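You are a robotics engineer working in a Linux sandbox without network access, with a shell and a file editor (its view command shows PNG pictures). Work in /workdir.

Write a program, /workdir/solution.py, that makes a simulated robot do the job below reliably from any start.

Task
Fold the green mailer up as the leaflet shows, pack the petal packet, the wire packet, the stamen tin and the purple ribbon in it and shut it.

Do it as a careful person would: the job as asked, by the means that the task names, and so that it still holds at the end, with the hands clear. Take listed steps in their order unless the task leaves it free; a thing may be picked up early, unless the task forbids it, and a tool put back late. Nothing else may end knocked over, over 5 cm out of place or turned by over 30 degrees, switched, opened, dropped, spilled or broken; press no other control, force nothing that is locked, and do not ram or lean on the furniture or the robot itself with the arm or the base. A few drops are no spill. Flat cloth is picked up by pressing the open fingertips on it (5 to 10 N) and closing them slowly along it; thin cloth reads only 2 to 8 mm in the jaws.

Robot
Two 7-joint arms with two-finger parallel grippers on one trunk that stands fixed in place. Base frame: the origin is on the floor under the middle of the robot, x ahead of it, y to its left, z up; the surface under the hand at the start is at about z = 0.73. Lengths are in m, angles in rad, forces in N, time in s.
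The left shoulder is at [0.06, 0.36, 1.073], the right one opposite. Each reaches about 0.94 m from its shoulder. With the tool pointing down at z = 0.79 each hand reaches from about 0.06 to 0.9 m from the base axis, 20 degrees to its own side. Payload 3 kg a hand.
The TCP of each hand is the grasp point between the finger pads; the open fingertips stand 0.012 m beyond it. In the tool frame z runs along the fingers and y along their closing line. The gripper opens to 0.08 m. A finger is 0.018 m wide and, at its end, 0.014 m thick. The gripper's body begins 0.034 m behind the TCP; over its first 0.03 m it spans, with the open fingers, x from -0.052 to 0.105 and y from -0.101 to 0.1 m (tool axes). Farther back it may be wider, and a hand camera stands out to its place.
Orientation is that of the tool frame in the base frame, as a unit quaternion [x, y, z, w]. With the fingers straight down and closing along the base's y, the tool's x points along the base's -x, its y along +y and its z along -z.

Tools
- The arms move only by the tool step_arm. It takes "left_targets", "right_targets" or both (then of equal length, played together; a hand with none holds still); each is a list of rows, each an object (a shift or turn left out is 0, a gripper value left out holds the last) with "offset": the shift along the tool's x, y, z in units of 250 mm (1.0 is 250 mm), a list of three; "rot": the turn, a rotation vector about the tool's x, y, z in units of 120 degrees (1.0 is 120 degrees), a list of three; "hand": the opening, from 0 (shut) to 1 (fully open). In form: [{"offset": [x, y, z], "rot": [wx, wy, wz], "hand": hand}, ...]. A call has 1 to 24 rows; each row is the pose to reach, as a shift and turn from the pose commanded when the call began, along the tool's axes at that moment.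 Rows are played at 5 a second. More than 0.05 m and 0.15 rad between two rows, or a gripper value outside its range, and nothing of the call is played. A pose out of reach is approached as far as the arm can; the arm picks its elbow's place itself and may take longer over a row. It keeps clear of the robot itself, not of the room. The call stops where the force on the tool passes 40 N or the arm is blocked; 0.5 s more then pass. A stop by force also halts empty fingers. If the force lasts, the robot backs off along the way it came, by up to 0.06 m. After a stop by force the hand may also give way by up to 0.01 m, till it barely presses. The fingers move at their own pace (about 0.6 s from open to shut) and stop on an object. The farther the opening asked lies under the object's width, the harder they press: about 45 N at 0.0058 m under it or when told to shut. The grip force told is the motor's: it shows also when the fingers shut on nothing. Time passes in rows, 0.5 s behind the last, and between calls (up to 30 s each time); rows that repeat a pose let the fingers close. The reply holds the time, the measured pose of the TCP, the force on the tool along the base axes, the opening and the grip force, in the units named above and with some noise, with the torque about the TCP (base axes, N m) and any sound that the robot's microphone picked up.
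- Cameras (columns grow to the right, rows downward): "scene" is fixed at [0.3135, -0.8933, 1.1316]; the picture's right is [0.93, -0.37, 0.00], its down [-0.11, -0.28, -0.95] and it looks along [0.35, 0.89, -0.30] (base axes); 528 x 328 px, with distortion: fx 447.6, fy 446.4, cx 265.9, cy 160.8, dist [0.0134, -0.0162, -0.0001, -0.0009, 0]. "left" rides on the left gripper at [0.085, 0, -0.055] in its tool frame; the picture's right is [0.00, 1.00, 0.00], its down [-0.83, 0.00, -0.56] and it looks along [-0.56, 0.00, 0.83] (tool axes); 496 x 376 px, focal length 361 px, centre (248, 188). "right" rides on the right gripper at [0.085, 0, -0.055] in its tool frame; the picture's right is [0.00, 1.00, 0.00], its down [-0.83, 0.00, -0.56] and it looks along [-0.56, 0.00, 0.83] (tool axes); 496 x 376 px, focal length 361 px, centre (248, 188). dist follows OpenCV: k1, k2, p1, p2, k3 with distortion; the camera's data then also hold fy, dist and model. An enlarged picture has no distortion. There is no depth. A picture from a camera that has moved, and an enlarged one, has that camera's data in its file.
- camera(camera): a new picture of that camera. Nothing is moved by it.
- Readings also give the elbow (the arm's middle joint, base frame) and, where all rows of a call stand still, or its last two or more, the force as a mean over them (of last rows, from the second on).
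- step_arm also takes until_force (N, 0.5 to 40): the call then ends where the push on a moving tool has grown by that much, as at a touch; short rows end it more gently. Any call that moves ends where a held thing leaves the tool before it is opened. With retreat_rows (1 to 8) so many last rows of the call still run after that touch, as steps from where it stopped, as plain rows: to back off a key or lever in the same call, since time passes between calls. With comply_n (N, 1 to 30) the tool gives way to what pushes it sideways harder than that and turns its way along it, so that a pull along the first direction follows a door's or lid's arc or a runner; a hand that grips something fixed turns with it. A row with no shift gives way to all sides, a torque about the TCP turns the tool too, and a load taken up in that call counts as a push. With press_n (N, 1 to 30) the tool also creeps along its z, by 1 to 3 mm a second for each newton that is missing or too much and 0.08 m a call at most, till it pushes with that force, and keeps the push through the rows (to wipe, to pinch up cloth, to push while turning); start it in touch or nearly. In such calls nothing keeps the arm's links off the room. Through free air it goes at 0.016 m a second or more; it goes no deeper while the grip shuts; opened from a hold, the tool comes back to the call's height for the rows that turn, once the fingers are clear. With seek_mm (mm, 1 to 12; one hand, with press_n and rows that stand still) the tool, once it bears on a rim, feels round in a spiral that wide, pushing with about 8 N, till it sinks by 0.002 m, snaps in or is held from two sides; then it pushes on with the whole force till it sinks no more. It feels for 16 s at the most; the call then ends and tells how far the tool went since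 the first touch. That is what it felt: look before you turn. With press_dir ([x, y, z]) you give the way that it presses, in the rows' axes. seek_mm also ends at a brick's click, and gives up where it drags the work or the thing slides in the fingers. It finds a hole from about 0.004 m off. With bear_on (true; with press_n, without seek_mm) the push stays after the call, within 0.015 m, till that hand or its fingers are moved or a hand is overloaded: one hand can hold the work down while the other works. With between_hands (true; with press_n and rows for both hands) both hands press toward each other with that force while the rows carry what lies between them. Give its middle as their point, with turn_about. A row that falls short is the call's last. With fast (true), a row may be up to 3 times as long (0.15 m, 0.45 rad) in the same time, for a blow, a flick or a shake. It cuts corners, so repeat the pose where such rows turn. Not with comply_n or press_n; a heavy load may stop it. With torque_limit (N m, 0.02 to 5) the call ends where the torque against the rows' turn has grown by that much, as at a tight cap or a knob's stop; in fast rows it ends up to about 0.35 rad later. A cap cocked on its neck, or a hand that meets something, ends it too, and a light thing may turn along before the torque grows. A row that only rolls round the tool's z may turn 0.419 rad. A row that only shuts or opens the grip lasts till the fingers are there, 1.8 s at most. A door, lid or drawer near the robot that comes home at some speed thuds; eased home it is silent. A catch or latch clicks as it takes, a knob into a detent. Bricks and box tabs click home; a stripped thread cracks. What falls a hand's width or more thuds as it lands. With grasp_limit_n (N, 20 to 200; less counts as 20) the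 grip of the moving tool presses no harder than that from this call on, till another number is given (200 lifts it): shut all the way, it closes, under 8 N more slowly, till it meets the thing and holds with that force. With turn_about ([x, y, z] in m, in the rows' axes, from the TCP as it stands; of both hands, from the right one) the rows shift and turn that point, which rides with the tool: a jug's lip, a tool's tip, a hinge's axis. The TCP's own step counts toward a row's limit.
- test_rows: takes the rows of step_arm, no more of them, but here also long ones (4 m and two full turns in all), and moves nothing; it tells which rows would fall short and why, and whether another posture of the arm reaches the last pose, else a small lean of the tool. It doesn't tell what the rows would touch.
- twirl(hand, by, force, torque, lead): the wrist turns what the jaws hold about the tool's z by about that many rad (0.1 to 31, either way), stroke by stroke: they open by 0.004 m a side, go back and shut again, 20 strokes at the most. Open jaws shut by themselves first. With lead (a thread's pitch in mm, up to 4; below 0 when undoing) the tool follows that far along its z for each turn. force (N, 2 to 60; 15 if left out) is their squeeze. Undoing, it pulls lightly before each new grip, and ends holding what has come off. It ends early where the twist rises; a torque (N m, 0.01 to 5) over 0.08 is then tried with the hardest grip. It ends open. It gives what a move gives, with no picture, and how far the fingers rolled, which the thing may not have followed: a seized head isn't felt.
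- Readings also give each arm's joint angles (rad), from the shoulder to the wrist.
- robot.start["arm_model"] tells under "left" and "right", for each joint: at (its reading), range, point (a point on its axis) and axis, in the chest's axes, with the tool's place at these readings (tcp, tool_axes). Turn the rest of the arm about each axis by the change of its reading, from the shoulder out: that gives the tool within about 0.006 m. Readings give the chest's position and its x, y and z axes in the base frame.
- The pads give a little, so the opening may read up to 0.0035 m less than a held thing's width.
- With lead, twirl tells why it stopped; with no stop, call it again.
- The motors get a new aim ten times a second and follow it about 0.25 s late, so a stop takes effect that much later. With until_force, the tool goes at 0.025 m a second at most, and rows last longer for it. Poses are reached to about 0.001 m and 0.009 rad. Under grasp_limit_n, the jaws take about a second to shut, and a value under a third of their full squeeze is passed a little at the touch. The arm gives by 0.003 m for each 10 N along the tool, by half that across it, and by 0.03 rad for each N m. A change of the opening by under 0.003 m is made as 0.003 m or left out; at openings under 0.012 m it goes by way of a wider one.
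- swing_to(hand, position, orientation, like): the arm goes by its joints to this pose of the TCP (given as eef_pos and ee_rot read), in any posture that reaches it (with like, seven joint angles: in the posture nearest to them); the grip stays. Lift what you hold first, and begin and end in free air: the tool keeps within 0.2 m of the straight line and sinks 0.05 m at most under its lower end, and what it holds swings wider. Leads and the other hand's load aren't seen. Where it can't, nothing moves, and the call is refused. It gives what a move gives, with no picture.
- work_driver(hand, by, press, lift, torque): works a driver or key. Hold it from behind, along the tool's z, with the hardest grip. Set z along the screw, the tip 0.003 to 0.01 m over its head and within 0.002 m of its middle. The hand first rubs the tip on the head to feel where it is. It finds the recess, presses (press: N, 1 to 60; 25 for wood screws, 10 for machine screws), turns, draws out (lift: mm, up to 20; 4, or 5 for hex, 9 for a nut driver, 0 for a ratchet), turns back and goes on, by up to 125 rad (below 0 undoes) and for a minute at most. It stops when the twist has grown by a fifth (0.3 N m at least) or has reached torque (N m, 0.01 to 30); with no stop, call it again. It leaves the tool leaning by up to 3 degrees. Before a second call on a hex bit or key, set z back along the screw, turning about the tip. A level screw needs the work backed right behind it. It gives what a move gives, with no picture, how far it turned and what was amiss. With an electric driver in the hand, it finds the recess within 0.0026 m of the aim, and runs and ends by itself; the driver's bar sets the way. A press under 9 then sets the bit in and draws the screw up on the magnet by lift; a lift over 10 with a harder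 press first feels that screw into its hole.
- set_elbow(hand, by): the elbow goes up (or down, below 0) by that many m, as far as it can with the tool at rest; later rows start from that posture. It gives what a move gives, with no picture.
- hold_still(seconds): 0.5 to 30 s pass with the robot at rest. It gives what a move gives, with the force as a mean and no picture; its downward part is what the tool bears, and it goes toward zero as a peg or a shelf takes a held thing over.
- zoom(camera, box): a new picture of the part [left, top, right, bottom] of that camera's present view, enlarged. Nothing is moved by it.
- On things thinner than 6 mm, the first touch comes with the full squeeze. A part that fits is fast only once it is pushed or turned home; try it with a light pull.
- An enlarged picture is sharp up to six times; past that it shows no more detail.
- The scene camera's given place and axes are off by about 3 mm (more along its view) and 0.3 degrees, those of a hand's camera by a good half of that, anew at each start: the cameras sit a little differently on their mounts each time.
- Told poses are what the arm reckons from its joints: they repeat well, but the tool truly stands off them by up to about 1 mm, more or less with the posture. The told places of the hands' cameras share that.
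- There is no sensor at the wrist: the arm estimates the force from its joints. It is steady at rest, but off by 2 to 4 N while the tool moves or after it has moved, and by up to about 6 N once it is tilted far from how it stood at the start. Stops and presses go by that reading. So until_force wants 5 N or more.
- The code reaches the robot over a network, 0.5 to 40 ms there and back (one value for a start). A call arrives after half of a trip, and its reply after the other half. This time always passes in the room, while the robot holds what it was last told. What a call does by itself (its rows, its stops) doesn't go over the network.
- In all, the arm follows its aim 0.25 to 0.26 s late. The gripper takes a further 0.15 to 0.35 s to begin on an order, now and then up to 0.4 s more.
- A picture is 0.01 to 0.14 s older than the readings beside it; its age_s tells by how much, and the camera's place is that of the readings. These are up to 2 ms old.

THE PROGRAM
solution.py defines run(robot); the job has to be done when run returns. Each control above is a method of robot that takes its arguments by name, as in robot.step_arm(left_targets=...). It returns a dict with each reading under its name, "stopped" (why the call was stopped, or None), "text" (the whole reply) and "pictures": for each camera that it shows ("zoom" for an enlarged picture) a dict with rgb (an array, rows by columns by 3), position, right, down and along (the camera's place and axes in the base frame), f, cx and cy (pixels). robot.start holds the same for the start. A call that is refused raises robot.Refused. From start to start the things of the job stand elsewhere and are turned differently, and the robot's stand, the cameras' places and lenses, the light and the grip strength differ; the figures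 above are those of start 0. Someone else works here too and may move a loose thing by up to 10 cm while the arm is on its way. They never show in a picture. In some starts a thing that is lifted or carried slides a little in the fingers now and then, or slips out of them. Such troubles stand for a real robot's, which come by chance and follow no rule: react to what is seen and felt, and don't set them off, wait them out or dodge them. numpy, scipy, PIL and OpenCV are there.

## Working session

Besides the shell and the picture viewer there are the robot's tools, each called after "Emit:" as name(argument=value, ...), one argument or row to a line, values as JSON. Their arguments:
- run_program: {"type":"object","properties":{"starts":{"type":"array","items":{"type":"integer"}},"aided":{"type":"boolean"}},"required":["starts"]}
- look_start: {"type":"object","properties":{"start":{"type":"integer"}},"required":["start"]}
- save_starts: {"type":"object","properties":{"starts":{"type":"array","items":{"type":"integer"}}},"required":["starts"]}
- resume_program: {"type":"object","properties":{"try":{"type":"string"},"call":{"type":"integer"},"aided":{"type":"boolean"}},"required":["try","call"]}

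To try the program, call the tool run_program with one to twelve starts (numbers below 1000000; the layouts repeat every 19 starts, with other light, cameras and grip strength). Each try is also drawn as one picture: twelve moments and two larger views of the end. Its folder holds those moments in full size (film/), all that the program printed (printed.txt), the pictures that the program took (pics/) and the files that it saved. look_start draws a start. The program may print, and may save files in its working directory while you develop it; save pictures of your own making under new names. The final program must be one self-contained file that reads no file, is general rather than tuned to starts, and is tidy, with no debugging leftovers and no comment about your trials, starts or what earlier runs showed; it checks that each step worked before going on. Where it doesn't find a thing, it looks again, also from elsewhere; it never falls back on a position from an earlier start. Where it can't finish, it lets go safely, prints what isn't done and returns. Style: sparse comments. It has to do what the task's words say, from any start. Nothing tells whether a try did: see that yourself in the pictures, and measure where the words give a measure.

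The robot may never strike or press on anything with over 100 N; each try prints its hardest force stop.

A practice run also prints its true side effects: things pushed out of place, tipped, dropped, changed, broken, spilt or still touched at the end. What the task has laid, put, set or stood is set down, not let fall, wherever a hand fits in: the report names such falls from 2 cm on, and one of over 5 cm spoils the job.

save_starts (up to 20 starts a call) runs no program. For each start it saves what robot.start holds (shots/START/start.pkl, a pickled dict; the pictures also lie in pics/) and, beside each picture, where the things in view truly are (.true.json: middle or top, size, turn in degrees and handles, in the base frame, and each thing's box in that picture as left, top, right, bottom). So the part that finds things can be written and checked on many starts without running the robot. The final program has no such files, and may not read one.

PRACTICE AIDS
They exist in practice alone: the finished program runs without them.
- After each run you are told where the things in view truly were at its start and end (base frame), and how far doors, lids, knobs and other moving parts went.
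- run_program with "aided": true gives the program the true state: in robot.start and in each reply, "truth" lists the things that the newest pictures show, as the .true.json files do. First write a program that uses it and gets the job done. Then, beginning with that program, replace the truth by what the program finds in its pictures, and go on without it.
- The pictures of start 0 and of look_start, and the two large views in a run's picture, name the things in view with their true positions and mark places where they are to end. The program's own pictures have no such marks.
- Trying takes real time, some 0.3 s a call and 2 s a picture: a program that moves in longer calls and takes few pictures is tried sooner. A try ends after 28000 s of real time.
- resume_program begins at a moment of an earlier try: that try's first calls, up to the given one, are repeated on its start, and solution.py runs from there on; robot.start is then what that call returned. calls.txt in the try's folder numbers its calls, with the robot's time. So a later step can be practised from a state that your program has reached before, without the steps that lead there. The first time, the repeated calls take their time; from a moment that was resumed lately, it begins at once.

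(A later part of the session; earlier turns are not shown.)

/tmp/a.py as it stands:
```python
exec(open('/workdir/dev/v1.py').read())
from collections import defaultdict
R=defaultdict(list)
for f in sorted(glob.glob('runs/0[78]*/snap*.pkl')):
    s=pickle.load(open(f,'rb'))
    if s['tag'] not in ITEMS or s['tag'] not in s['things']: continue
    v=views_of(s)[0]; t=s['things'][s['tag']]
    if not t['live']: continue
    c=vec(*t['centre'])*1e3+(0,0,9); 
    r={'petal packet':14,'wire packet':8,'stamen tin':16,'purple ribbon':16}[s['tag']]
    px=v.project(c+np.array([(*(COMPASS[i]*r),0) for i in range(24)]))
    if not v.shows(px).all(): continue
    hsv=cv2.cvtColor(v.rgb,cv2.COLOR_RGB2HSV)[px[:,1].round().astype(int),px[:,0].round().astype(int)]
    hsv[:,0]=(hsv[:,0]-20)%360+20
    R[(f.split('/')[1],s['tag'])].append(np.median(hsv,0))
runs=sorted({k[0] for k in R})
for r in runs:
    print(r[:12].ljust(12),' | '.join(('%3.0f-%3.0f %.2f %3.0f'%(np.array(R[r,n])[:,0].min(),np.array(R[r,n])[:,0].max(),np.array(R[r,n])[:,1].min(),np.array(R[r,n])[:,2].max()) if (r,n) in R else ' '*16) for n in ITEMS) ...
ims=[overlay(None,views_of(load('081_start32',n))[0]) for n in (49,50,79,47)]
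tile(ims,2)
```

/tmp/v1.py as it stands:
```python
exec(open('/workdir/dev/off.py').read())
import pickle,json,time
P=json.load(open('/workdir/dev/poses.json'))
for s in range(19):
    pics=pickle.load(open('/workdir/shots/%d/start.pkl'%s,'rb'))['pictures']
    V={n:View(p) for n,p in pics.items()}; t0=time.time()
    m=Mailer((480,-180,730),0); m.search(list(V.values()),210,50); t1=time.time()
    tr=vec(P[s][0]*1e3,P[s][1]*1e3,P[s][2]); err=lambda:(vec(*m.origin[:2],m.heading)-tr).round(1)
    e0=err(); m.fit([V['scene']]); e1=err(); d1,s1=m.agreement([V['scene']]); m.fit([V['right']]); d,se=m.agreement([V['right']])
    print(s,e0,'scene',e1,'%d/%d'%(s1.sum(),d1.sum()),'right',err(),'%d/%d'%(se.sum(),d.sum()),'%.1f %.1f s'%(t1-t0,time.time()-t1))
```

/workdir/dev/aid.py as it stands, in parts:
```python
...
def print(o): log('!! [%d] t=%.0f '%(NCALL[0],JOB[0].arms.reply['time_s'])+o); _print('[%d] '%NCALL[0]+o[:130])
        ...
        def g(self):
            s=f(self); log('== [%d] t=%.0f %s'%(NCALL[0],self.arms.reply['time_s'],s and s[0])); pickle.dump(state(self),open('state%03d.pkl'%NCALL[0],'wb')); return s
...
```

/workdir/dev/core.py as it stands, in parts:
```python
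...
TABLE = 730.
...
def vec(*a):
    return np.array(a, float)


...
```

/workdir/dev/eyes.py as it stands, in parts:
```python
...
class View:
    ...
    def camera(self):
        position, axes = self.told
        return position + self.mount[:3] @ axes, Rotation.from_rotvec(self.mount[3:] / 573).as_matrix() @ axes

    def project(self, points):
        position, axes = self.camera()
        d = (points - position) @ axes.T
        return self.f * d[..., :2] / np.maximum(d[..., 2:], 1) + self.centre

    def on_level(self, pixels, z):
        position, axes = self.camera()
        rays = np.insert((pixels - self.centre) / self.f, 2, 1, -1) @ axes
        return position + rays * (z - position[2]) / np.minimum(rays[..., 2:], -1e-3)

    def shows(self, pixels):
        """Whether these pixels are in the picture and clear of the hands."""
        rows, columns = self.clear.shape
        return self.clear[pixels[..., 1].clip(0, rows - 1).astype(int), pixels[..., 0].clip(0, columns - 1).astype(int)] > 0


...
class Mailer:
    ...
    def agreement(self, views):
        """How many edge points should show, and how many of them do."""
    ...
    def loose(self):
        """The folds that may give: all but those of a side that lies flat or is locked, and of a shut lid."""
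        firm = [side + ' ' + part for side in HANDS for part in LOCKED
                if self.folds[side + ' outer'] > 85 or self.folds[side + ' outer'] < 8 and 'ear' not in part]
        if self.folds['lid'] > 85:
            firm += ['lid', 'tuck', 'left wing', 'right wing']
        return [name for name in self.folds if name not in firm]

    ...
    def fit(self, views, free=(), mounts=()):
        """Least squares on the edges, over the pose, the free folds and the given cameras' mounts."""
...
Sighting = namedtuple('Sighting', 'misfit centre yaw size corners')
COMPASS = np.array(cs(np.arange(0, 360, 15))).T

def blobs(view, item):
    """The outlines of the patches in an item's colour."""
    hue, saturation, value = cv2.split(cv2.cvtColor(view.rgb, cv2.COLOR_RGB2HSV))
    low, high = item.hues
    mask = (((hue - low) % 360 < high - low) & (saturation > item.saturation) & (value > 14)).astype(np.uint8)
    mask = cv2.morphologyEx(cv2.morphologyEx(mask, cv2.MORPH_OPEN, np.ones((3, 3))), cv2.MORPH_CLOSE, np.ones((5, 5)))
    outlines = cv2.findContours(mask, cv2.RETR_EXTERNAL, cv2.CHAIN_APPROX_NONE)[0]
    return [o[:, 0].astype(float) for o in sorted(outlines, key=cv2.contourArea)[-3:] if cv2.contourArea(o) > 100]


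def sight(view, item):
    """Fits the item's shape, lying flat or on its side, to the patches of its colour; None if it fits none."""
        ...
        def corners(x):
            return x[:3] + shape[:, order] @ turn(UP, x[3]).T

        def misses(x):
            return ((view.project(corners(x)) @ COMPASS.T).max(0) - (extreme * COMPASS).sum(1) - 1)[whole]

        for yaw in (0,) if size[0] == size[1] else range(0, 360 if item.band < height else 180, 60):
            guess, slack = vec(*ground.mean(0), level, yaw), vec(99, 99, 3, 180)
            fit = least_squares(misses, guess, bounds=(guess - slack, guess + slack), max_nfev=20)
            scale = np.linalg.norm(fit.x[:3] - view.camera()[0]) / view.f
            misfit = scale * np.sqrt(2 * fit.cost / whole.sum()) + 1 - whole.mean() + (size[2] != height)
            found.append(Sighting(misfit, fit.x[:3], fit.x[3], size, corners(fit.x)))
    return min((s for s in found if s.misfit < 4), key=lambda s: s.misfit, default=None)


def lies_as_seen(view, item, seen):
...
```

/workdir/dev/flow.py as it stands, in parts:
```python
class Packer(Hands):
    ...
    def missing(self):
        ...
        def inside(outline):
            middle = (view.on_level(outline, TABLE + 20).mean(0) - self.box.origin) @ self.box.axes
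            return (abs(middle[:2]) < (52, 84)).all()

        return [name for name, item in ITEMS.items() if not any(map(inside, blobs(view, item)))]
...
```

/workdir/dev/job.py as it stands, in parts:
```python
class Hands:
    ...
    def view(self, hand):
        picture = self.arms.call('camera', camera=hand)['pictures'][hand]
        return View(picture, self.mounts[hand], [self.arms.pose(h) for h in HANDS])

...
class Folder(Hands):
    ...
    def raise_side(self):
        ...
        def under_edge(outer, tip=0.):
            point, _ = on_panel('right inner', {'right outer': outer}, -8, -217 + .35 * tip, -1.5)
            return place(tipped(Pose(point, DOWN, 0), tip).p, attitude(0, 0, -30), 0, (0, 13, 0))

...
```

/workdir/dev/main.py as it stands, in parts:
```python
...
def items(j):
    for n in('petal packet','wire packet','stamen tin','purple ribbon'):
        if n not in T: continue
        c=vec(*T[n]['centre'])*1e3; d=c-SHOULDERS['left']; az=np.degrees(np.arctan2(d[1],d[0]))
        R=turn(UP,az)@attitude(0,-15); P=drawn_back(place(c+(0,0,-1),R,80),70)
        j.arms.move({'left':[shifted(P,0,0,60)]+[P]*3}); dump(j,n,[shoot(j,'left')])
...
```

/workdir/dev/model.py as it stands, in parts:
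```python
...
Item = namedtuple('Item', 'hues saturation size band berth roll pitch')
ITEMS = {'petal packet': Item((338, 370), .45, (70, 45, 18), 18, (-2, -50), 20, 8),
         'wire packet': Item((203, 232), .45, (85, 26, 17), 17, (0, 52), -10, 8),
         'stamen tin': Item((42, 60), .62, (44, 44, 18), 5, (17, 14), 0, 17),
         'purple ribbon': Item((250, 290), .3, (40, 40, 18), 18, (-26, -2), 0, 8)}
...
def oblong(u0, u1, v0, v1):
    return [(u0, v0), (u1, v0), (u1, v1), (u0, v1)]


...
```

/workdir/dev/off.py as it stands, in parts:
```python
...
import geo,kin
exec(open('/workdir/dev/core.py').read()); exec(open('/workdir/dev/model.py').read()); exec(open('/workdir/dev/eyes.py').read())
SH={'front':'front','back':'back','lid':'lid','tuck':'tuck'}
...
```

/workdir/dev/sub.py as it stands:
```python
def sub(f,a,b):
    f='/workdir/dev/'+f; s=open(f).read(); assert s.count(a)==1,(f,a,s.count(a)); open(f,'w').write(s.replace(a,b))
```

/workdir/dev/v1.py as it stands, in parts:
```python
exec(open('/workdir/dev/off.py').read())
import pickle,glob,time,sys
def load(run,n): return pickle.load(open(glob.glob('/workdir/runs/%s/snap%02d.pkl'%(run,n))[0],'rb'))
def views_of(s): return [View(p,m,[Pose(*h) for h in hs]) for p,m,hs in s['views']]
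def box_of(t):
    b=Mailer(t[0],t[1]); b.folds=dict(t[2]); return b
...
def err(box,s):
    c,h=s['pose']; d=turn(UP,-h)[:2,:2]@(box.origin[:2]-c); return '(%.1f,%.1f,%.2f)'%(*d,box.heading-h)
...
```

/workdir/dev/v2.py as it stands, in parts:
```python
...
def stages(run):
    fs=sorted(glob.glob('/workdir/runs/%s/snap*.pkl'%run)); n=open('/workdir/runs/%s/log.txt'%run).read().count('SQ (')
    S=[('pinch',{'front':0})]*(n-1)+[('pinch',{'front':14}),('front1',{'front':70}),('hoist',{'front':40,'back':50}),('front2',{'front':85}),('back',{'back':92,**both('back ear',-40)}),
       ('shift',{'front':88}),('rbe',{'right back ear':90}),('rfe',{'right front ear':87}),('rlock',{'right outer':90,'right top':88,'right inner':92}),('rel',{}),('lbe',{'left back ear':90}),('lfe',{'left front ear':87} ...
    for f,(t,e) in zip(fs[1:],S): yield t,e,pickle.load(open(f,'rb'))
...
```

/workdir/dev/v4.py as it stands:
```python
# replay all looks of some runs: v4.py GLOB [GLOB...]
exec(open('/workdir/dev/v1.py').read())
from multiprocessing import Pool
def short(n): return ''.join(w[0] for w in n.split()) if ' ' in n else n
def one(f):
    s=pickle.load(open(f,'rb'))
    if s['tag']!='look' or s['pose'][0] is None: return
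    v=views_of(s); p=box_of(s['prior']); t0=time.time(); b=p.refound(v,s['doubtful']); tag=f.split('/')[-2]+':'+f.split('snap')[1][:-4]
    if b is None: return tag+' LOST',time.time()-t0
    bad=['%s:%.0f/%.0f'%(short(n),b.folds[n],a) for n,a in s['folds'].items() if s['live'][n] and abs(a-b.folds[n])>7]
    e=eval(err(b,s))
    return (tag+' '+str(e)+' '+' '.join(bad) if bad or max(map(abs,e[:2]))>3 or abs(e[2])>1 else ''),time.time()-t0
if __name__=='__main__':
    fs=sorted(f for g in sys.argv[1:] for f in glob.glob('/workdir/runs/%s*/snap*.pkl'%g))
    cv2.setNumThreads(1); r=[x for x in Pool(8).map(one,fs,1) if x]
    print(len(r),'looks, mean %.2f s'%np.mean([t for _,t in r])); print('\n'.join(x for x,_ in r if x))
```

View /tmp/s.png

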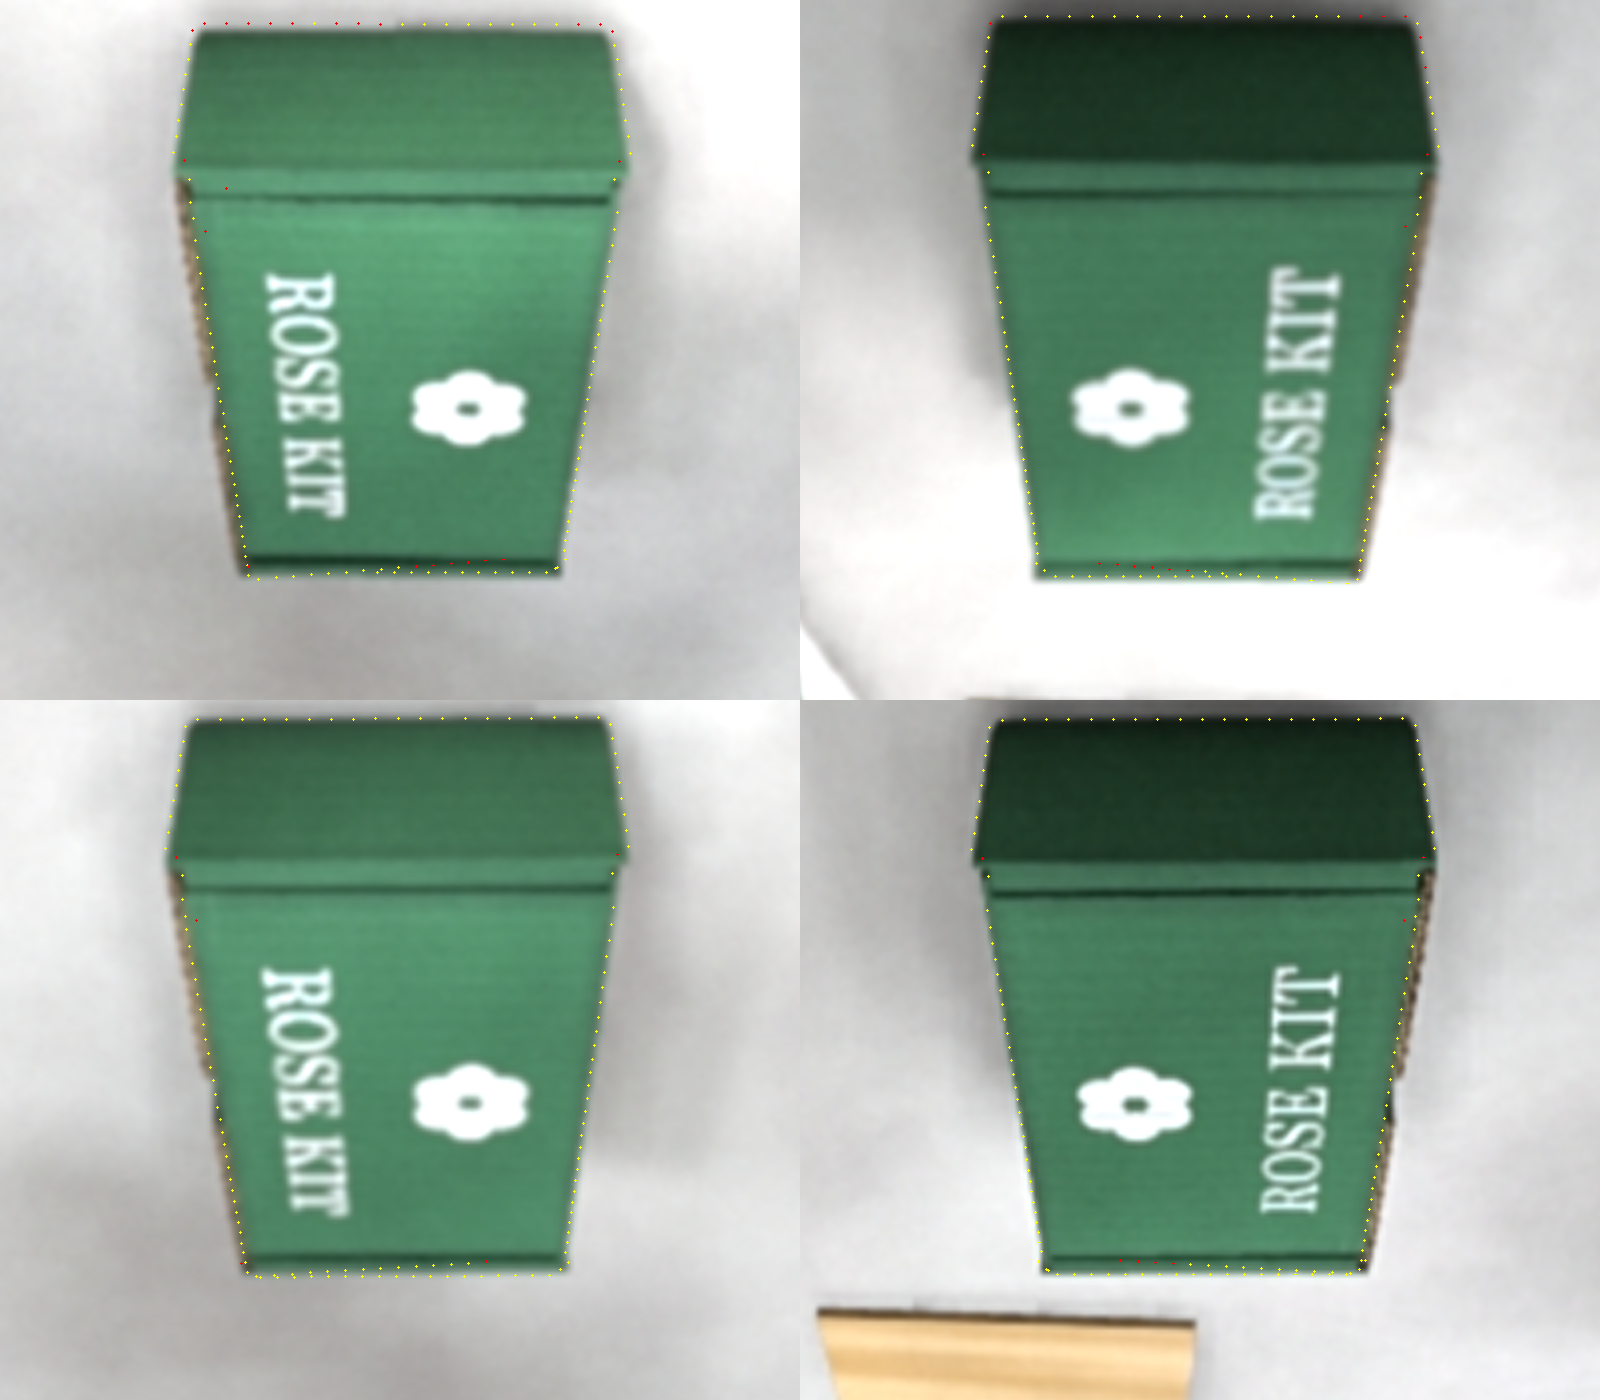

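```bash
cd /workdir; sed -i "s#if s\['tag'\] not in ITEMS or#if 'views' not in s or s['tag'] not in ITEMS or#" /tmp/a.py; python3 /tmp/a.py
```

```text
079_start23  355-355 0.80 205 | 217-217 0.55 185 |  49- 49 0.83 228 | 268-269 0.49 178
079_start25  354-354 0.76 175 | 218-219 0.29 175 |  48- 48 0.79 200 | 266-267 0.43 155
079_start30  354-355 0.71 225 | 217-220 0.16 260 |  50- 51 0.76 247 | 266-267 0.47 200
079_start35  355-355 0.63 173 | 219-219 0.32 190 |  48- 49 0.81 197 | 268-270 0.40 161
080_start20  355-355 0.71 211 | 216-218 0.45 191 |  46- 51 0.53 241 | 266-268 0.48 166
080_start23  351-355 0.43 205 | 216-220 0.33 189 |  45- 50 0.38 228 | 266-268 0.49 178
080_start25  354-355 0.65 186 | 217-218 0.34 182 |  43- 49 0.34 212 | 260-266 0.43 155
080_start27  354-355 0.49 224 | 217-220 0.36 210 |  44- 55 0.35 243 | 263-268 0.42 210
080_start30  354-355 0.68 232 | 218-219 0.16 259 |  50- 51 0.75 247 | 266-267 0.47 201
080_start35  354-355 0.44 172 | 218-220 0.34 205 |  45- 49 0.43 207 | 265-269 0.34 170
081_start19  354-355 0.80 213 | 217-218 0.42 200 |  49- 52 0.70 231 | 265-270 0.41 178
081_start21  354-354 0.79 190 | 217-218 0.38 198 |  48- 49 0.80 224 | 266-268 0.46 181
081_start22  354-355 0.72 175 | 219-219 0.39 187 |  48- 49 0.83 202 | 266-268 0.50 160
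081_start24  354-355 0.79 208 | 217-219 0.46 230 |  48- 52 0.71 244 | 267-268 0.47 220
081_start26  353-355 0.79 188 | 217-218 0.47 178 |  49- 50 0.84 213 | 264-268 0.49 165
081_start28  354-355 0.78 176 | 217-219 0.36 195 |  49- 49 0.74 212 | 266-268 0.50 183
081_start29  355-355 0.78 184 | 217-219 0.36 180 |  48- 49 0.82 198 | 265-268 0.37 155
081_start31  354-355 0.70 218 | 216-218 0.31 249 |  49- 57 0.76 242 | 267-269 0.40 225
081_start32  355-356 0.70 209 | 217-218 0.51 201 |  50- 62 0.51 236 | 266-270 0.47 214
081_start33  354-355 0.69 223 | 217-218 0.45 214 |  49- 54 0.82 247 | 266-268 0.47 203
```

View /tmp/s.png

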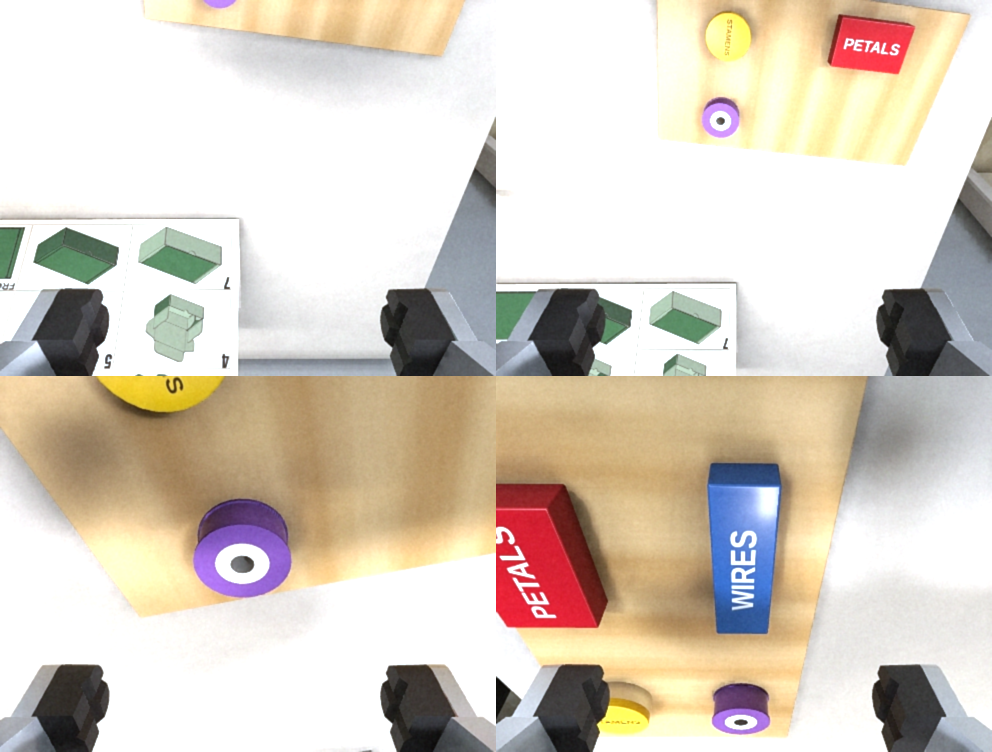

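```bash
cd /workdir; cat > /tmp/e.py <<'E'
exec(open('/workdir/dev/sub.py').read())
sub('eyes.py','''def blobs(view, item):
    """The outlines of the patches in an item's colour."""
    hue, saturation, value = cv2.split(cv2.cvtColor(view.rgb, cv2.COLOR_RGB2HSV))
    low, high = item.hues
    mask = (((hue - low) % 360 < high - low) & (saturation > item.saturation) & (value > 14)).astype(np.uint8)
    mask = cv2.morphologyEx(cv2.morphologyEx(mask, cv2.MORPH_OPEN, np.ones((3, 3))), cv2.MORPH_CLOSE, np.ones((5, 5)))
    outlines = cv2.findContours(mask, cv2.RETR_EXTERNAL, cv2.CHAIN_APPROX_NONE)[0]
    return [o[:, 0].astype(float) for o in sorted(outlines, key=cv2.contourArea)[-3:] if cv2.contourArea(o) > 100]
''','''def blobs(view, item):
    """The outlines of the patches in an item's colour, then of paler ones, such as glare leaves."""
    hue, saturation, value = cv2.split(cv2.cvtColor(view.rgb, cv2.COLOR_RGB2HSV))
    low, high = item.hues
    for share, margin in ((1, 0), (.8, 3), (.6, 7)):
        mask = ((hue - low - margin) % 360 < high - low - margin) & (saturation > share * item.saturation) & (value > 14)
        mask = cv2.morphologyEx(mask.astype(np.uint8), cv2.MORPH_OPEN, np.ones((3, 3)))
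        mask = cv2.morphologyEx(mask, cv2.MORPH_CLOSE, np.ones((5, 5)))
        outlines = cv2.findContours(mask, cv2.RETR_EXTERNAL, cv2.CHAIN_APPROX_NONE)[0]
        yield from (o[:, 0].astype(float) for o in sorted(outlines, key=cv2.contourArea)[:-4:-1] if cv2.contourArea(o) > 100)
''')
sub('eyes.py','''            found.append(Sighting(misfit, fit.x[:3], fit.x[3], size, corners(fit.x)))
''','''            found.append(Sighting(misfit, fit.x[:3], fit.x[3], size, corners(fit.x)))
        if min(seen.misfit for seen in found) < 1:
            break
''')
sub('model.py',"Item((42, 60), .62,","Item((42, 68), .62,")
sub('flow.py','''            middle = (view.on_level(outline, TABLE + 20).mean(0) - self.box.origin) @ self.box.axes
            return (abs(middle[:2]) < (52, 84)).all()
''','''            ground = ((view.on_level(outline, TABLE + 20) - self.box.origin) @ self.box.axes)[:, :2]
            return (abs(ground.mean(0)) < (52, 84)).all() and cv2.contourArea(ground.astype(np.float32)) > 150
''')
E
cp dev/eyes.py /tmp/eyes_old.py; cp dev/model.py /tmp/model_old.py; python3 /tmp/e.py; cat dev/off.py; cat > dev/v5.py <<'E'
# replay all sightings
exec(open('/workdir/dev/v1.py').read())
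from multiprocessing import Pool
def one(f):
    s=pickle.load(open(f,'rb'))
    if 'views' not in s or s['tag'] not in ITEMS: return
    v=views_of(s)[0]; out=[]
    for n,item in ITEMS.items():
        t=s['things'].get(n); 
        if n!=s['tag'] : continue
        t0=time.time(); g=sight(v,item); dt=time.time()-t0
        tag=f.split('/')[-2]+':'+f.split('snap')[1][:-4]+' '+n
        if t is None:
            out.append((tag+' seen without truth %s m%.1f'%(g.centre.round(),g.misfit) if g else '',dt)); continue
        c=vec(*t['centre'])*1e3; vis=v.shows(v.project(c+np.array([(*(k*item.size[1]/2),9) for k in COMPASS]))).mean()
        if g is None: out.append((tag+' missed vis%.1f live%d'%(vis,t['live']) if vis>.7 else '',dt))
        else:
            e=g.centre-c; d=np.linalg.norm(v.camera()[0]-c); out.append((tag+' err%s m%.1f vis%.1f d%.0f h%d'%(e.round().tolist(),g.misfit,vis,d,g.size[2]) if np.abs(e[:2]).max()>(2.5 if d<260 else 8) else '',dt))
    return out
if __name__=='__main__':
    fs=sorted(f for g in sys.argv[1:] for f in glob.glob('/workdir/runs/%s*/snap*.pkl'%g))
    cv2.setNumThreads(1); r=[y for x in Pool(2).map(one,fs,1) if x for y in x]
    print(len(r),'sightings, mean %.2f s max %.2f'%(np.mean([t for _,t in r]),max(t for _,t in r))); print('\n'.join(x for x,_ in r if x))
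E
dev/b; OMP_NUM_THREADS=1 python3 dev/v5.py 079 080 081
```

```text
import sys; sys.path.insert(0,'/workdir/dev')
import geo,kin
exec(open('/workdir/dev/core.py').read()); exec(open('/workdir/dev/model.py').read()); exec(open('/workdir/dev/eyes.py').read())
SH={'front':'front','back':'back','lid':'lid','tuck':'tuck'}
for s in HANDS:
    for a,b in(('front ear','fe'),('back ear','be'),('wing','wing'),('outer','out'),('top','top'),('inner','in')): SH[s+' '+a]=s[0]+b
def G(f): return {SH[k]:v for k,v in f.items()}
def sweep(tag,steps,lim=6): geo.sweep(tag,[(l,p,G(f),o) for l,p,f,o in steps],lim)
def draw(poses,f,**k): geo.draw(poses,G(f),**k)
reach=kin.reach
def mir(p): return Pose(MIRROR@p.p,MIRROR@p.R@MIRROR,p.gap)
514 sightings, mean 0.03 s max 0.19
079_start23:10 purple ribbon err[10.0, 6.0, -6.0] m2.1 vis1.0 d596 h18
080_start20:08 wire packet err[10.0, 2.0, -5.0] m0.7 vis1.0 d470 h17
080_start20:10 purple ribbon err[9.0, -1.0, -3.0] m0.7 vis1.0 d513 h18
080_start20:38 stamen tin err[7.0, -4.0, -4.0] m1.6 vis1.0 d108 h18
080_start20:42 purple ribbon err[3.0, -1.0, -0.0] m0.7 vis1.0 d108 h18
080_start23:10 purple ribbon err[10.0, 6.0, -6.0] m2.1 vis1.0 d597 h18
080_start23:105 wire packet err[3.0, -2.0, 0.0] m1.2 vis1.0 d107 h17
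080_start23:109 wire packet err[-3.0, 4.0, 0.0] m1.3 vis1.0 d108 h17
080_start23:45 wire packet err[-3.0, 4.0, 0.0] m1.3 vis1.0 d108 h17
080_start23:49 wire packet err[3.0, -2.0, 0.0] m1.1 vis1.0 d108 h17
080_start23:53 wire packet err[-3.0, 4.0, 0.0] m1.3 vis1.0 d107 h17
080_start23:56 wire packet err[2.0, 3.0, -0.0] m0.8 vis1.0 d154 h17
080_start23:57 wire packet err[-3.0, 4.0, 0.0] m1.3 vis1.0 d106 h17
080_start23:60 stamen tin err[3.0, 0.0, -1.0] m0.5 vis1.0 d162 h18
080_start23:61 stamen tin err[14.0, 1.0, -6.0] m2.2 vis1.0 d106 h18
080_start23:64 stamen tin err[3.0, 0.0, -1.0] m0.5 vis1.0 d162 h18
080_start23:65 stamen tin err[14.0, 3.0, -6.0] m3.0 vis1.0 d106 h18
080_start23:69 stamen tin err[13.0, 7.0, -6.0] m2.3 vis1.0 d107 h18
080_start23:73 stamen tin err[3.0, -3.0, -2.0] m0.8 vis1.0 d107 h18
080_start25:38 stamen tin err[12.0, -0.0, -6.0] m2.3 vis1.0 d105 h18
080_start25:42 stamen tin err[10.0, 1.0, -6.0] m2.1 vis1.0 d106 h18
080_start25:46 stamen tin err[6.0, 6.0, -6.0] m1.8 vis1.0 d107 h18
080_start25:50 stamen tin err[6.0, -7.0, -5.0] m1.8 vis1.0 d108 h18
080_start25:62 stamen tin missed vis1.0 live1
080_start25:66 stamen tin missed vis1.0 live1
080_start25:70 stamen tin err[14.0, 16.0, -3.0] m1.7 vis1.0 d107 h18
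080_start25:74 stamen tin err[3.0, -5.0, -5.0] m1.6 vis1.0 d108 h18
080_start27:45 wire packet err[-0.0, 4.0, -1.0] m1.2 vis1.0 d108 h17
080_start27:61 stamen tin missed vis1.0 live1
080_start27:65 stamen tin err[11.0, -3.0, -5.0] m1.0 vis1.0 d107 h18
080_start27:69 stamen tin err[24.0, 17.0, -5.0] m2.9 vis1.0 d107 h18
080_start27:73 stamen tin err[2.0, -4.0, -6.0] m1.7 vis0.9 d108 h18
080_start35:38 stamen tin err[11.0, -1.0, -6.0] m2.4 vis1.0 d106 h18
080_start35:42 stamen tin err[7.0, 0.0, -6.0] m1.9 vis1.0 d105 h18
081_start19:08 wire packet err[9.0, 2.0, -5.0] m0.7 vis1.0 d577 h17
081_start19:10 purple ribbon err[13.0, -0.0, -6.0] m2.4 vis1.0 d632 h18
081_start22:07 petal packet err[10.0, -2.0, -6.0] m0.8 vis1.0 d582 h18
081_start22:08 wire packet err[8.0, -2.0, -5.0] m0.7 vis1.0 d520 h17
081_start22:10 purple ribbon err[8.0, 1.0, -6.0] m0.8 vis1.0 d522 h18
081_start26:10 purple ribbon err[10.0, 1.0, -6.0] m1.3 vis1.0 d584 h18
081_start26:37 purple ribbon err[9.0, 2.0, -6.0] m0.9 vis1.0 d490 h18
081_start26:41 purple ribbon err[9.0, 2.0, -6.0] m1.0 vis1.0 d490 h18
081_start29:08 wire packet err[8.0, 2.0, -5.0] m0.7 vis1.0 d472 h17
081_start29:10 purple ribbon err[10.0, 2.0, -6.0] m1.1 vis1.0 d569 h18
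081_start32:112 stamen tin err[3.0, -1.0, -3.0] m0.5 vis1.0 d160 h18
081_start33:10 purple ribbon err[9.0, 2.0, -6.0] m0.5 vis1.0 d557 h18
```

```bash
cd /workdir; cat > /tmp/b.py <<'E'
import sys,re
src=open('/workdir/dev/v1.py').read()
off=open('/workdir/dev/off.py').read()
U,V=float(sys.argv[1]),float(sys.argv[2])
off=off.replace("exec(open('/workdir/dev/model.py').read())","exec(open('/workdir/dev/model.py').read().replace('oblong(-58, 58, 97.5, 154)','oblong(%f,%f,%f,154)'))"%(-U,U,V))
exec(off); exec(src.split('\n',1)[1])
from collections import defaultdict
R=defaultdict(list)
for f in sorted(glob.glob('/workdir/runs/081*/snap*.pkl')):
    s=pickle.load(open(f,'rb'))
    if s['tag']!='look' or s['got'] is None or len(s['views'])!=1: continue
    b=box_of(s['got']); v=views_of(s); side='left' if v[0].told[0][1]>b.origin[1] else 'right'
    if b.folds['left outer']<85 or b.folds['right outer']<85: continue
    b.fit(v,b.loose()); e=eval(err(b,s)); due,seen=b.agreement(v)
    R[f.split('/')[-2],side].append((e[0],e[1]*(1 if side=='right' else -1),e[2],seen/due))
a=np.array([x for k in R for x in R[k]]); print(U,V,len(a),'mean',a.mean(0).round(2),'rms',np.sqrt((a**2).mean(0)).round(2),'max',abs(a).max(0).round(1))
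print(' '.join('%s%s:%.1f'%(k[0][-2:],k[1][0],np.mean(R[k],0)[1]) for k in R))
E
export OMP_NUM_THREADS=1; (python3 /tmp/b.py 58 97.5; python3 /tmp/b.py 58 99;python3 /tmp/b.py 57 100) > /tmp/o1 & (python3 /tmp/b.py 56.5 99; python3 /tmp/b.py 58 100.5; python3 /tmp/b.py 56.5 97.5) > /tmp/o2; wait; cat /tmp/o1 /tmp/o2
```

```text
58.0 97.5 117 mean [ 0.19  1.44 -0.11  0.94] rms [0.86 1.88 0.25 0.94] max [2.3 5.5 0.8 1. ]
19l:1.4 19r:0.3 21l:0.1 21r:0.5 22l:0.9 22r:-0.1 24l:2.2 24r:4.8 26l:1.1 26r:2.3 28l:1.2 28r:1.4 29l:1.5 29r:0.9 31l:1.0 31r:1.5 32r:2.1 32l:0.5 33l:0.6 33r:1.2
58.0 99.0 117 mean [ 0.15  0.47 -0.1   0.94] rms [0.85 1.31 0.25 0.94] max [2.3 4.4 0.8 1. ]
19l:0.4 19r:-0.7 21l:-0.9 21r:-0.5 22l:-0.2 22r:-1.0 24l:1.2 24r:3.9 26l:0.0 26r:1.4 28l:0.2 28r:0.3 29l:0.5 29r:0.1 31l:-0.0 31r:0.7 32r:1.1 32l:-0.5 33l:-0.5 33r:0.2
57.0 100.0 117 mean [ 0.23 -0.27 -0.09  0.96] rms [0.85 1.24 0.22 0.96] max [2.2 3.6 0.7 1. ]
19l:-0.4 19r:-1.4 21l:-1.8 21r:-1.1 22l:-1.0 22r:-1.7 24l:0.3 24r:3.0 26l:-0.8 26r:0.7 28l:-0.6 28r:-0.3 29l:-0.4 29r:-0.7 31l:-0.8 31r:-0.1 32r:0.5 32l:-1.3 33l:-1.3 33r:-0.5
56.5 99.0 117 mean [ 0.22  0.12 -0.09  0.95] rms [0.87 1.22 0.23 0.95] max [2.3 4.  0.8 1. ]
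19l:0.0 19r:-1.0 21l:-1.4 21r:-0.7 22l:-0.6 22r:-1.4 24l:0.8 24r:3.4 26l:-0.5 26r:1.1 28l:-0.3 28r:0.1 29l:0.0 29r:-0.2 31l:-0.5 31r:0.3 32r:0.9 32l:-0.9 33l:-0.9 33r:-0.1
58.0 100.5 117 mean [ 0.1  -0.33 -0.09  0.94] rms [0.84 1.27 0.23 0.94] max [2.2 3.6 0.8 1. ]
19l:-0.4 19r:-1.5 21l:-1.8 21r:-1.2 22l:-1.1 22r:-1.8 24l:0.3 24r:3.0 26l:-0.9 26r:0.6 28l:-0.7 28r:-0.4 29l:-0.4 29r:-0.7 31l:-0.9 31r:-0.1 32r:0.4 32l:-1.3 33l:-1.3 33r:-0.6
56.5 97.5 117 mean [ 0.21  1.02 -0.09  0.95] rms [0.86 1.59 0.23 0.95] max [2.2 5.  0.7 1. ]
19l:1.0 19r:-0.1 21l:-0.4 21r:0.0 22l:0.4 22r:-0.5 24l:1.8 24r:4.4 26l:0.6 26r:2.0 28l:0.8 28r:1.0 29l:1.1 29r:0.6 31l:0.6 31r:1.2 32r:1.7 32l:0.1 33l:0.1 33r:0.7
```

```bash
cd /workdir; sed -i 's/oblong(-58, 58, 97.5, 154)/oblong(-57, 57, 99, 154)/' dev/model.py; dev/b; OMP_NUM_THREADS=1 python3 dev/v4.py 081_start1 081_start2 081_start31 081_start33 | cut -c1-130 | head -70
```

```text
298 looks, mean 0.72 s
081_start22:46 (-0.3, 0.2, -0.1) tuck:70/51
081_start22:47 (-0.2, -0.7, -0.04) tuck:70/51
081_start22:48 (0.2, -0.8, -0.05) tuck:70/51
081_start24:01 (-3.5, 3.8, -0.05) 
081_start24:19 (0.2, 4.0, -0.64) 
081_start24:28 (-1.3, 1.3, 0.14) lt:88/81
081_start24:31 (-0.8, 3.6, -0.12) lt:88/81
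081_start24:34 (-1.3, 1.0, 0.19) lt:88/81
081_start24:37 (-0.7, 3.9, -0.16) lt:88/81
081_start24:40 (-0.3, 3.4, -0.2) lt:88/81
081_start24:41 (-1.1, 1.2, 0.23) lt:88/81
081_start24:44 (-0.8, 3.9, -0.16) lt:88/81
081_start24:47 (-0.5, 3.6, -0.21) lt:88/81
081_start24:48 (-0.5, 0.4, -0.1) lt:88/81
081_start24:51 (-0.6, 3.3, -0.22) lt:88/81
081_start24:52 (-1.0, 1.0, 0.13) lt:88/81
081_start24:56 (-1.4, 2.6, -0.01) lw:103/96 lt:88/81
081_start24:57 (-0.5, 3.3, -0.33) lw:104/96 lt:88/81
081_start24:58 (-0.7, 4.1, -0.79) lw:104/96 lt:88/95
081_start24:59 (-2.1, 1.4, 0.14) lw:104/96
081_start24:60 (-1.2, 3.1, -0.12) lw:104/96
```

```bash
cd /workdir; grep -E "LOOK|^==" runs/081_start24/log.txt | cut -c1-110 | head -50; python3 - <<'E'
import pickle,glob,numpy as np
for s in (19,21,22,24,26,28,29,31,32,33):
    f=sorted(glob.glob('/workdir/runs/081_start%d/state*.pkl'%s))[0]; print(s,{h:np.round(m,1).tolist() for h,m in pickle.load(open(f,'rb'))['mounts'].items()})
E
```

```text
[5] LOOK 01 431/515 (386,-144,-17.4) lfe=5 err(-3.6,3.8,-0.1) lfe:5/-0
[19] LOOK 02 499/517 (386,-148,-17.4)  err(-2.2,0.1,-0.1) 
== [19] t=21 lift the front wall
[35] LOOK 11 503/518 (386,-147,-17.5) front=1 err(-2.0,0.5,-0.3) 
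== [35] t=46 lift the front wall
[52] LOOK 12 502/516 (384,-147,-17.4) front=9 err(-2.2,-0.2,-0.2) 
== [52] t=73 lift the front wall
[66] LOOK 13 501/517 (388,-148,-17.6) front=9 err(-2.0,0.3,-0.1) 
== [66] t=91 lift the front wall
[82] LOOK 14 501/516 (393,-149,-17.8) front=23 err(-2.0,0.2,-0.1) 
== [82] t=116 fold the front wall
[95] LOOK 15 494/511 (394,-149,-18.1) front=74 err(-1.8,0.2,-0.1) 
== [95] t=144 crease the back wall
[115] LOOK 16 467/493 (385,-200,-0.8) front=32 back=52 err(-1.9,0.6,-0.1) 
== [115] t=194 fold the front wall
[128] LOOK 17 459/491 (386,-200,-1.2) front=83 lfe=-4 rfe=-3 err(-1.1,0.5,-0.2) 
== [128] t=221 fold the back wall
[150] LOOK 18 391/443 (384,-200,-1.6) front=67 back=98 lbe=-41 rbe=-41 err(-2.5,0.4,0.4) 
== [150] t=268 None
== [150] t=268 hold the tray
[156] LOOK 19 123/136 (512,-217,-0.2) front=89 back=95 err(-0.9,3.3,-0.4) 
== [156] t=280 fold the right back ear
[164] LOOK 20 160/182 (511,-218,-0.1) back=88 rbe=87 err(-1.1,2.5,-0.1) 
== [164] t=302 fold the right front ear
[170] LOOK 21 176/197 (511,-218,-0.1) rfe=87 err(-1.3,2.6,-0.2) 
== [170] t=322 lock the right side
[194] LOOK 22 136/143 (511,-215,-0.1) ro=90 err(-0.9,4.0,-0.3) 
== [194] t=366 None
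[199] LOOK 23 364/457 (510,-218,0.3)  err(-1.7,1.2,0.3) 
== [199] t=371 hold the tray
[204] LOOK 24 153/169 (509,-220,0.4) front=89 back=89 err(-1.5,-1.5,0.3) 
== [204] t=377 fold the left back ear
[212] LOOK 25 131/143 (508,-220,0.3) lbe=87 err(-2.0,-1.0,0.1) 
== [212] t=401 fold the left front ear
[218] LOOK 26 142/155 (509,-220,0.3) lfe=87 err(-1.9,-1.0,0.0) 
== [218] t=420 lock the left side
[236] LOOK 27 107/115 (509,-222,0.3) lo=90 err(-1.7,-2.2,0.1) 
== [236] t=457 None
[242] LOOK 28 323/388 (509,-220,0.4)  err(-1.6,-0.1,0.1) lt:88/81 li:92/98
[254] LOOK 31 184/195 (509,-215,-0.0)  err(-0.9,4.7,-0.2) lt:88/81 li:92/98
[275] LOOK 34 323/380 (509,-220,0.5)  err(-1.5,-0.1,0.1) lt:88/81
[289] LOOK 37 165/178 (509,-215,0.0)  err(-0.8,5.0,-0.1) lt:88/81 li:92/98
[307] LOOK 40 151/155 (509,-212,-0.5)  err(-0.5,4.5,-0.2) lt:88/81 li:92/98
[321] LOOK 41 326/374 (508,-215,-0.1)  err(-1.1,1.1,0.2) lt:88/81
[335] LOOK 44 160/166 (508,-211,-0.5)  err(-0.9,5.0,-0.1) lt:88/81 li:92/98
[353] LOOK 47 152/158 (509,-212,-0.5)  err(-0.6,4.8,-0.2) lt:88/81 li:92/98
[367] LOOK 48 312/374 (508,-216,-0.1)  err(-0.7,0.2,-0.1) lt:88/81
[381] LOOK 51 162/175 (509,-212,-0.6)  err(-0.6,4.4,-0.3) lt:88/81 li:92/98
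[391] LOOK 52 321/382 (508,-216,-0.2)  err(-1.2,0.4,0.1) lt:88/81
== [391] t=677 hold the box to fold the tuck flap
19 {'left': [-0.6, 0.0, -0.9, 0.1, 0.3, 1.0], 'right': [-1.8, 0.4, 0.7, 0.3, 1.4, -0.3]}
21 {'left': [-0.1, 1.7, -0.0, 0.4, 0.0, 0.9], 'right': [-0.4, -0.9, 0.6, 0.1, -0.0, -0.1]}
22 {'left': [-0.4, -1.1, -0.7, -0.5, 0.0, 0.1], 'right': [0.2, 1.5, 1.5, 0.8, -0.3, -0.5]}
24 {'left': [0.3, 0.5, -2.6, 0.8, 0.2, -0.4], 'right': [-0.3, -1.8, -1.2, -1.5, 0.3, 0.1]}
26 {'left': [0.9, 0.3, -1.1, 0.6, -0.6, -0.3], 'right': [-0.1, -0.9, -0.7, 0.2, -0.2, 0.1]}
28 {'left': [1.1, -0.1, 0.3, 0.4, -1.0, -0.8], 'right': [-0.5, -0.2, -2.1, 0.3, 0.1, 0.6]}
29 {'left': [-1.3, -1.3, -2.6, -0.2, 1.4, -0.3], 'right': [0.6, 0.6, -0.8, 0.6, -0.7, -0.2]}
31 {'left': [1.8, 1.1, -0.9, 0.9, -1.2, 0.6], 'right': [-0.8, -1.5, -1.2, 0.1, 0.5, 0.0]}
32 {'left': [0.9, -0.1, -0.6, 0.5, -0.9, 0.3], 'right': [1.9, -0.3, -0.4, 0.1, -1.5, -0.3]}
33 {'left': [-0.4, 0.1, 0.9, 0.1, 0.5, -0.8], 'right': [0.5, 0.1, 0.8, 0.2, -1.2, 0.4]}
```

```bash
cd /workdir; grep -n "^==\|^!!" runs/081_start33/log.txt | cut -c1-150 | head -32; awk '/lock the right side/{c++} c==1' runs/081_start33/log.txt | grep -v "^    q" | cut -c1-170 | tail -32
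```

```text
18:== [19] t=22 lift the front wall
34:== [36] t=49 fold the front wall
54:== [52] t=84 crease the back wall
79:== [71] t=130 fold the front wall
88:!! [78] t=145 trying to fold the front wall: a hand was stopped: stopped in row 15 (right hand): the force on the tool passed its limit at 40 N (th
95:== [85] t=154 fold the back wall
111:== [107] t=202 None
112:== [107] t=202 hold the tray
119:== [113] t=215 fold the right back ear
131:== [121] t=236 fold the right front ear
137:== [127] t=256 lock the right side
190:== [179] t=337 lock the right side
212:== [199] t=375 None
217:== [204] t=380 hold the tray
226:== [209] t=387 fold the left back ear
235:== [217] t=410 fold the left front ear
241:== [223] t=430 lock the left side
268:== [242] t=467 None
345:== [323] t=581 hold the box to fold the tuck flap
352:== [327] t=586 fold the tuck flap
359:== [334] t=603 fold the left wing
369:== [342] t=632 hold the box to fold the right wing
376:== [347] t=637 hold the box to fold the right wing
386:== [353] t=648 fold the right wing
395:== [361] t=676 close the lid
411:== [373] t=707 hold the box to close the lid
423:== [380] t=719 None
424:!! [380] t=719 The mailer is folded, packed and shut.
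[147]   press t=291 L[3,-2,4]w2.7/45N R[3,-1,11] off(-1.3,-0.4,0.1) 
[148]   seat_tabs t=291 L[3,-3,4]w2.7/44N R[-1,0,-3] off(-1.3,-0.3,0.1) 
[149]   seat_tabs t=294 L[2,-2,4]w2.7/45N R[-1,0,0] off(-1.2,-0.2,0.2) rfe=89
[150]   seat_tabs t=296 L[1,0,5]w2.7/44N R[-1,0,0] off(-1.2,-0.3,0.1) rfe=86
[151]   press t=297 L[2,-2,4]e(1.6,-0.1,1.9|0.2)w2.7/45N R[0,1,0] off(-1.2,-0.4,0.1) 
[152]   press t=298 L[3,-2,3]w2.7/45N R[-1,0,2] off(-1.2,-0.4,0.1) 
[153]   press t=299 L[4,-2,3]w2.7/44N R[1,1,9] off(-1.3,-0.4,0.1) 
[154]   press t=300 L[5,-2,2]w2.7/45N R[3,1,12] off(-1.3,-0.4,0.1) 
[155]   seat_tabs t=300 L[2,-3,4]w2.7/45N R[-1,0,-1] off(-1.2,-0.4,0.1) 
[156]   seat_tabs t=303 L[2,-2,4]w2.7/45N R[0,-2,0] off(-1.0,-0.3,0.1) rfe=90
[157]   seat_tabs t=305 L[1,-1,6]w2.7/44N R[0,-2,-1] off(-0.9,-0.4,0.1) rfe=86
[158]   press t=306 L[2,-2,4]e(1.7,-0.1,1.8|0.3)w2.7/45N R[-1,-1,-1] off(-0.9,-0.4,0.1) 
[159]   press t=307 L[2,-2,4]e(1.7,-0.1,1.8|0.3)w2.7/44N R[-1,-1,3]e(0.7,-0.3,1.3|0.2) off(-1.0,-0.6,0.1) 
[160]   press t=308 L[2,-1,5]w2.7/45N R[2,0,9] off(-1.3,-0.6,0.1) 
[161]   press t=309 L[1,0,5]w2.7/45N R[3,-1,11] off(-1.3,-0.6,0.1) 
[162]   seat_tabs t=309 L[1,1,5]w2.7/45N R[-1,0,0] off(-1.2,-0.4,0.1) 
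[163]   seat_tabs t=312 L[1,0,6]w2.7/45N R[0,-1,-1] off(-0.9,-0.4,0.1) rfe=91
[164]   seat_tabs t=314 L[2,-2,4]e(1.7,-0.2,1.9|0.3)w2.7/45N R[-2,0,0] off(-0.9,-0.4,0.1) rfe=86
[165]   press t=315 L[2,-1,4]e(1.7,-0.2,1.9|0.3)w2.7/44N R[-1,0,1] off(-0.9,-0.4,0.1) 
[166]   press t=316 L[2,-1,4]e(1.8,-0.2,1.9|0.2)w2.7/45N R[-1,-1,5] off(-0.9,-0.4,0.1) 
[167]   press t=317 L[1,0,5]w2.7/44N R[1,-1,8] off(-1.3,-0.6,0.1) 
[168]   press t=318 L[1,0,6]w2.7/45N R[2,-2,11] off(-1.3,-0.6,0.1) 
[169]   seat_tabs t=319 L[1,0,5]w2.7/45N R[-1,-1,-1] off(-1.2,-0.4,0.1) 
[170]   seat_tabs t=321 L[1,-1,5]w2.7/44N R[-1,-1,-1] off(-0.9,-0.3,0.1) rfe=92
[171]   seat_tabs t=323 L[0,-2,6]w2.7/45N R[0,0,1] off(-0.9,-0.3,0.1) rfe=86
[172]   press t=324 L[1,-2,5]w2.7/44N R[0,-1,1] off(-0.8,-0.2,0.3) 
[173]   press t=326 L[1,-2,5]w2.7/45N R[-1,-1,2] off(-1.0,-0.4,0.1) 
[174]   press t=326 L[2,-2,4]e(2.0,-0.1,1.9|0.1)w2.7/44N R[2,-1,11] off(-0.9,-0.4,0.1) 
[175]   seat_tabs t=327 L[0,-2,4]e(1.7,-0.1,1.9|0.2)w2.7/45N R[-1,-2,-1] off(-1.0,-0.3,0.1) 
[176]   seat_tabs t=330 L[1,-2,5]w2.7/45N R[-1,0,0] off(-0.9,-0.4,0.1) 
    swung right[-0.4, -0.1, 0.0, 2.3, 0.3, 1.1, -2.1]e(0.3,0.3,-0.3|0.29)
[179] LOOK 19 166/191 (515,-237,0.1) rfe=85 ro=5 rt=0 ri=0 err(0.8,-0.3,0.0) 
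```

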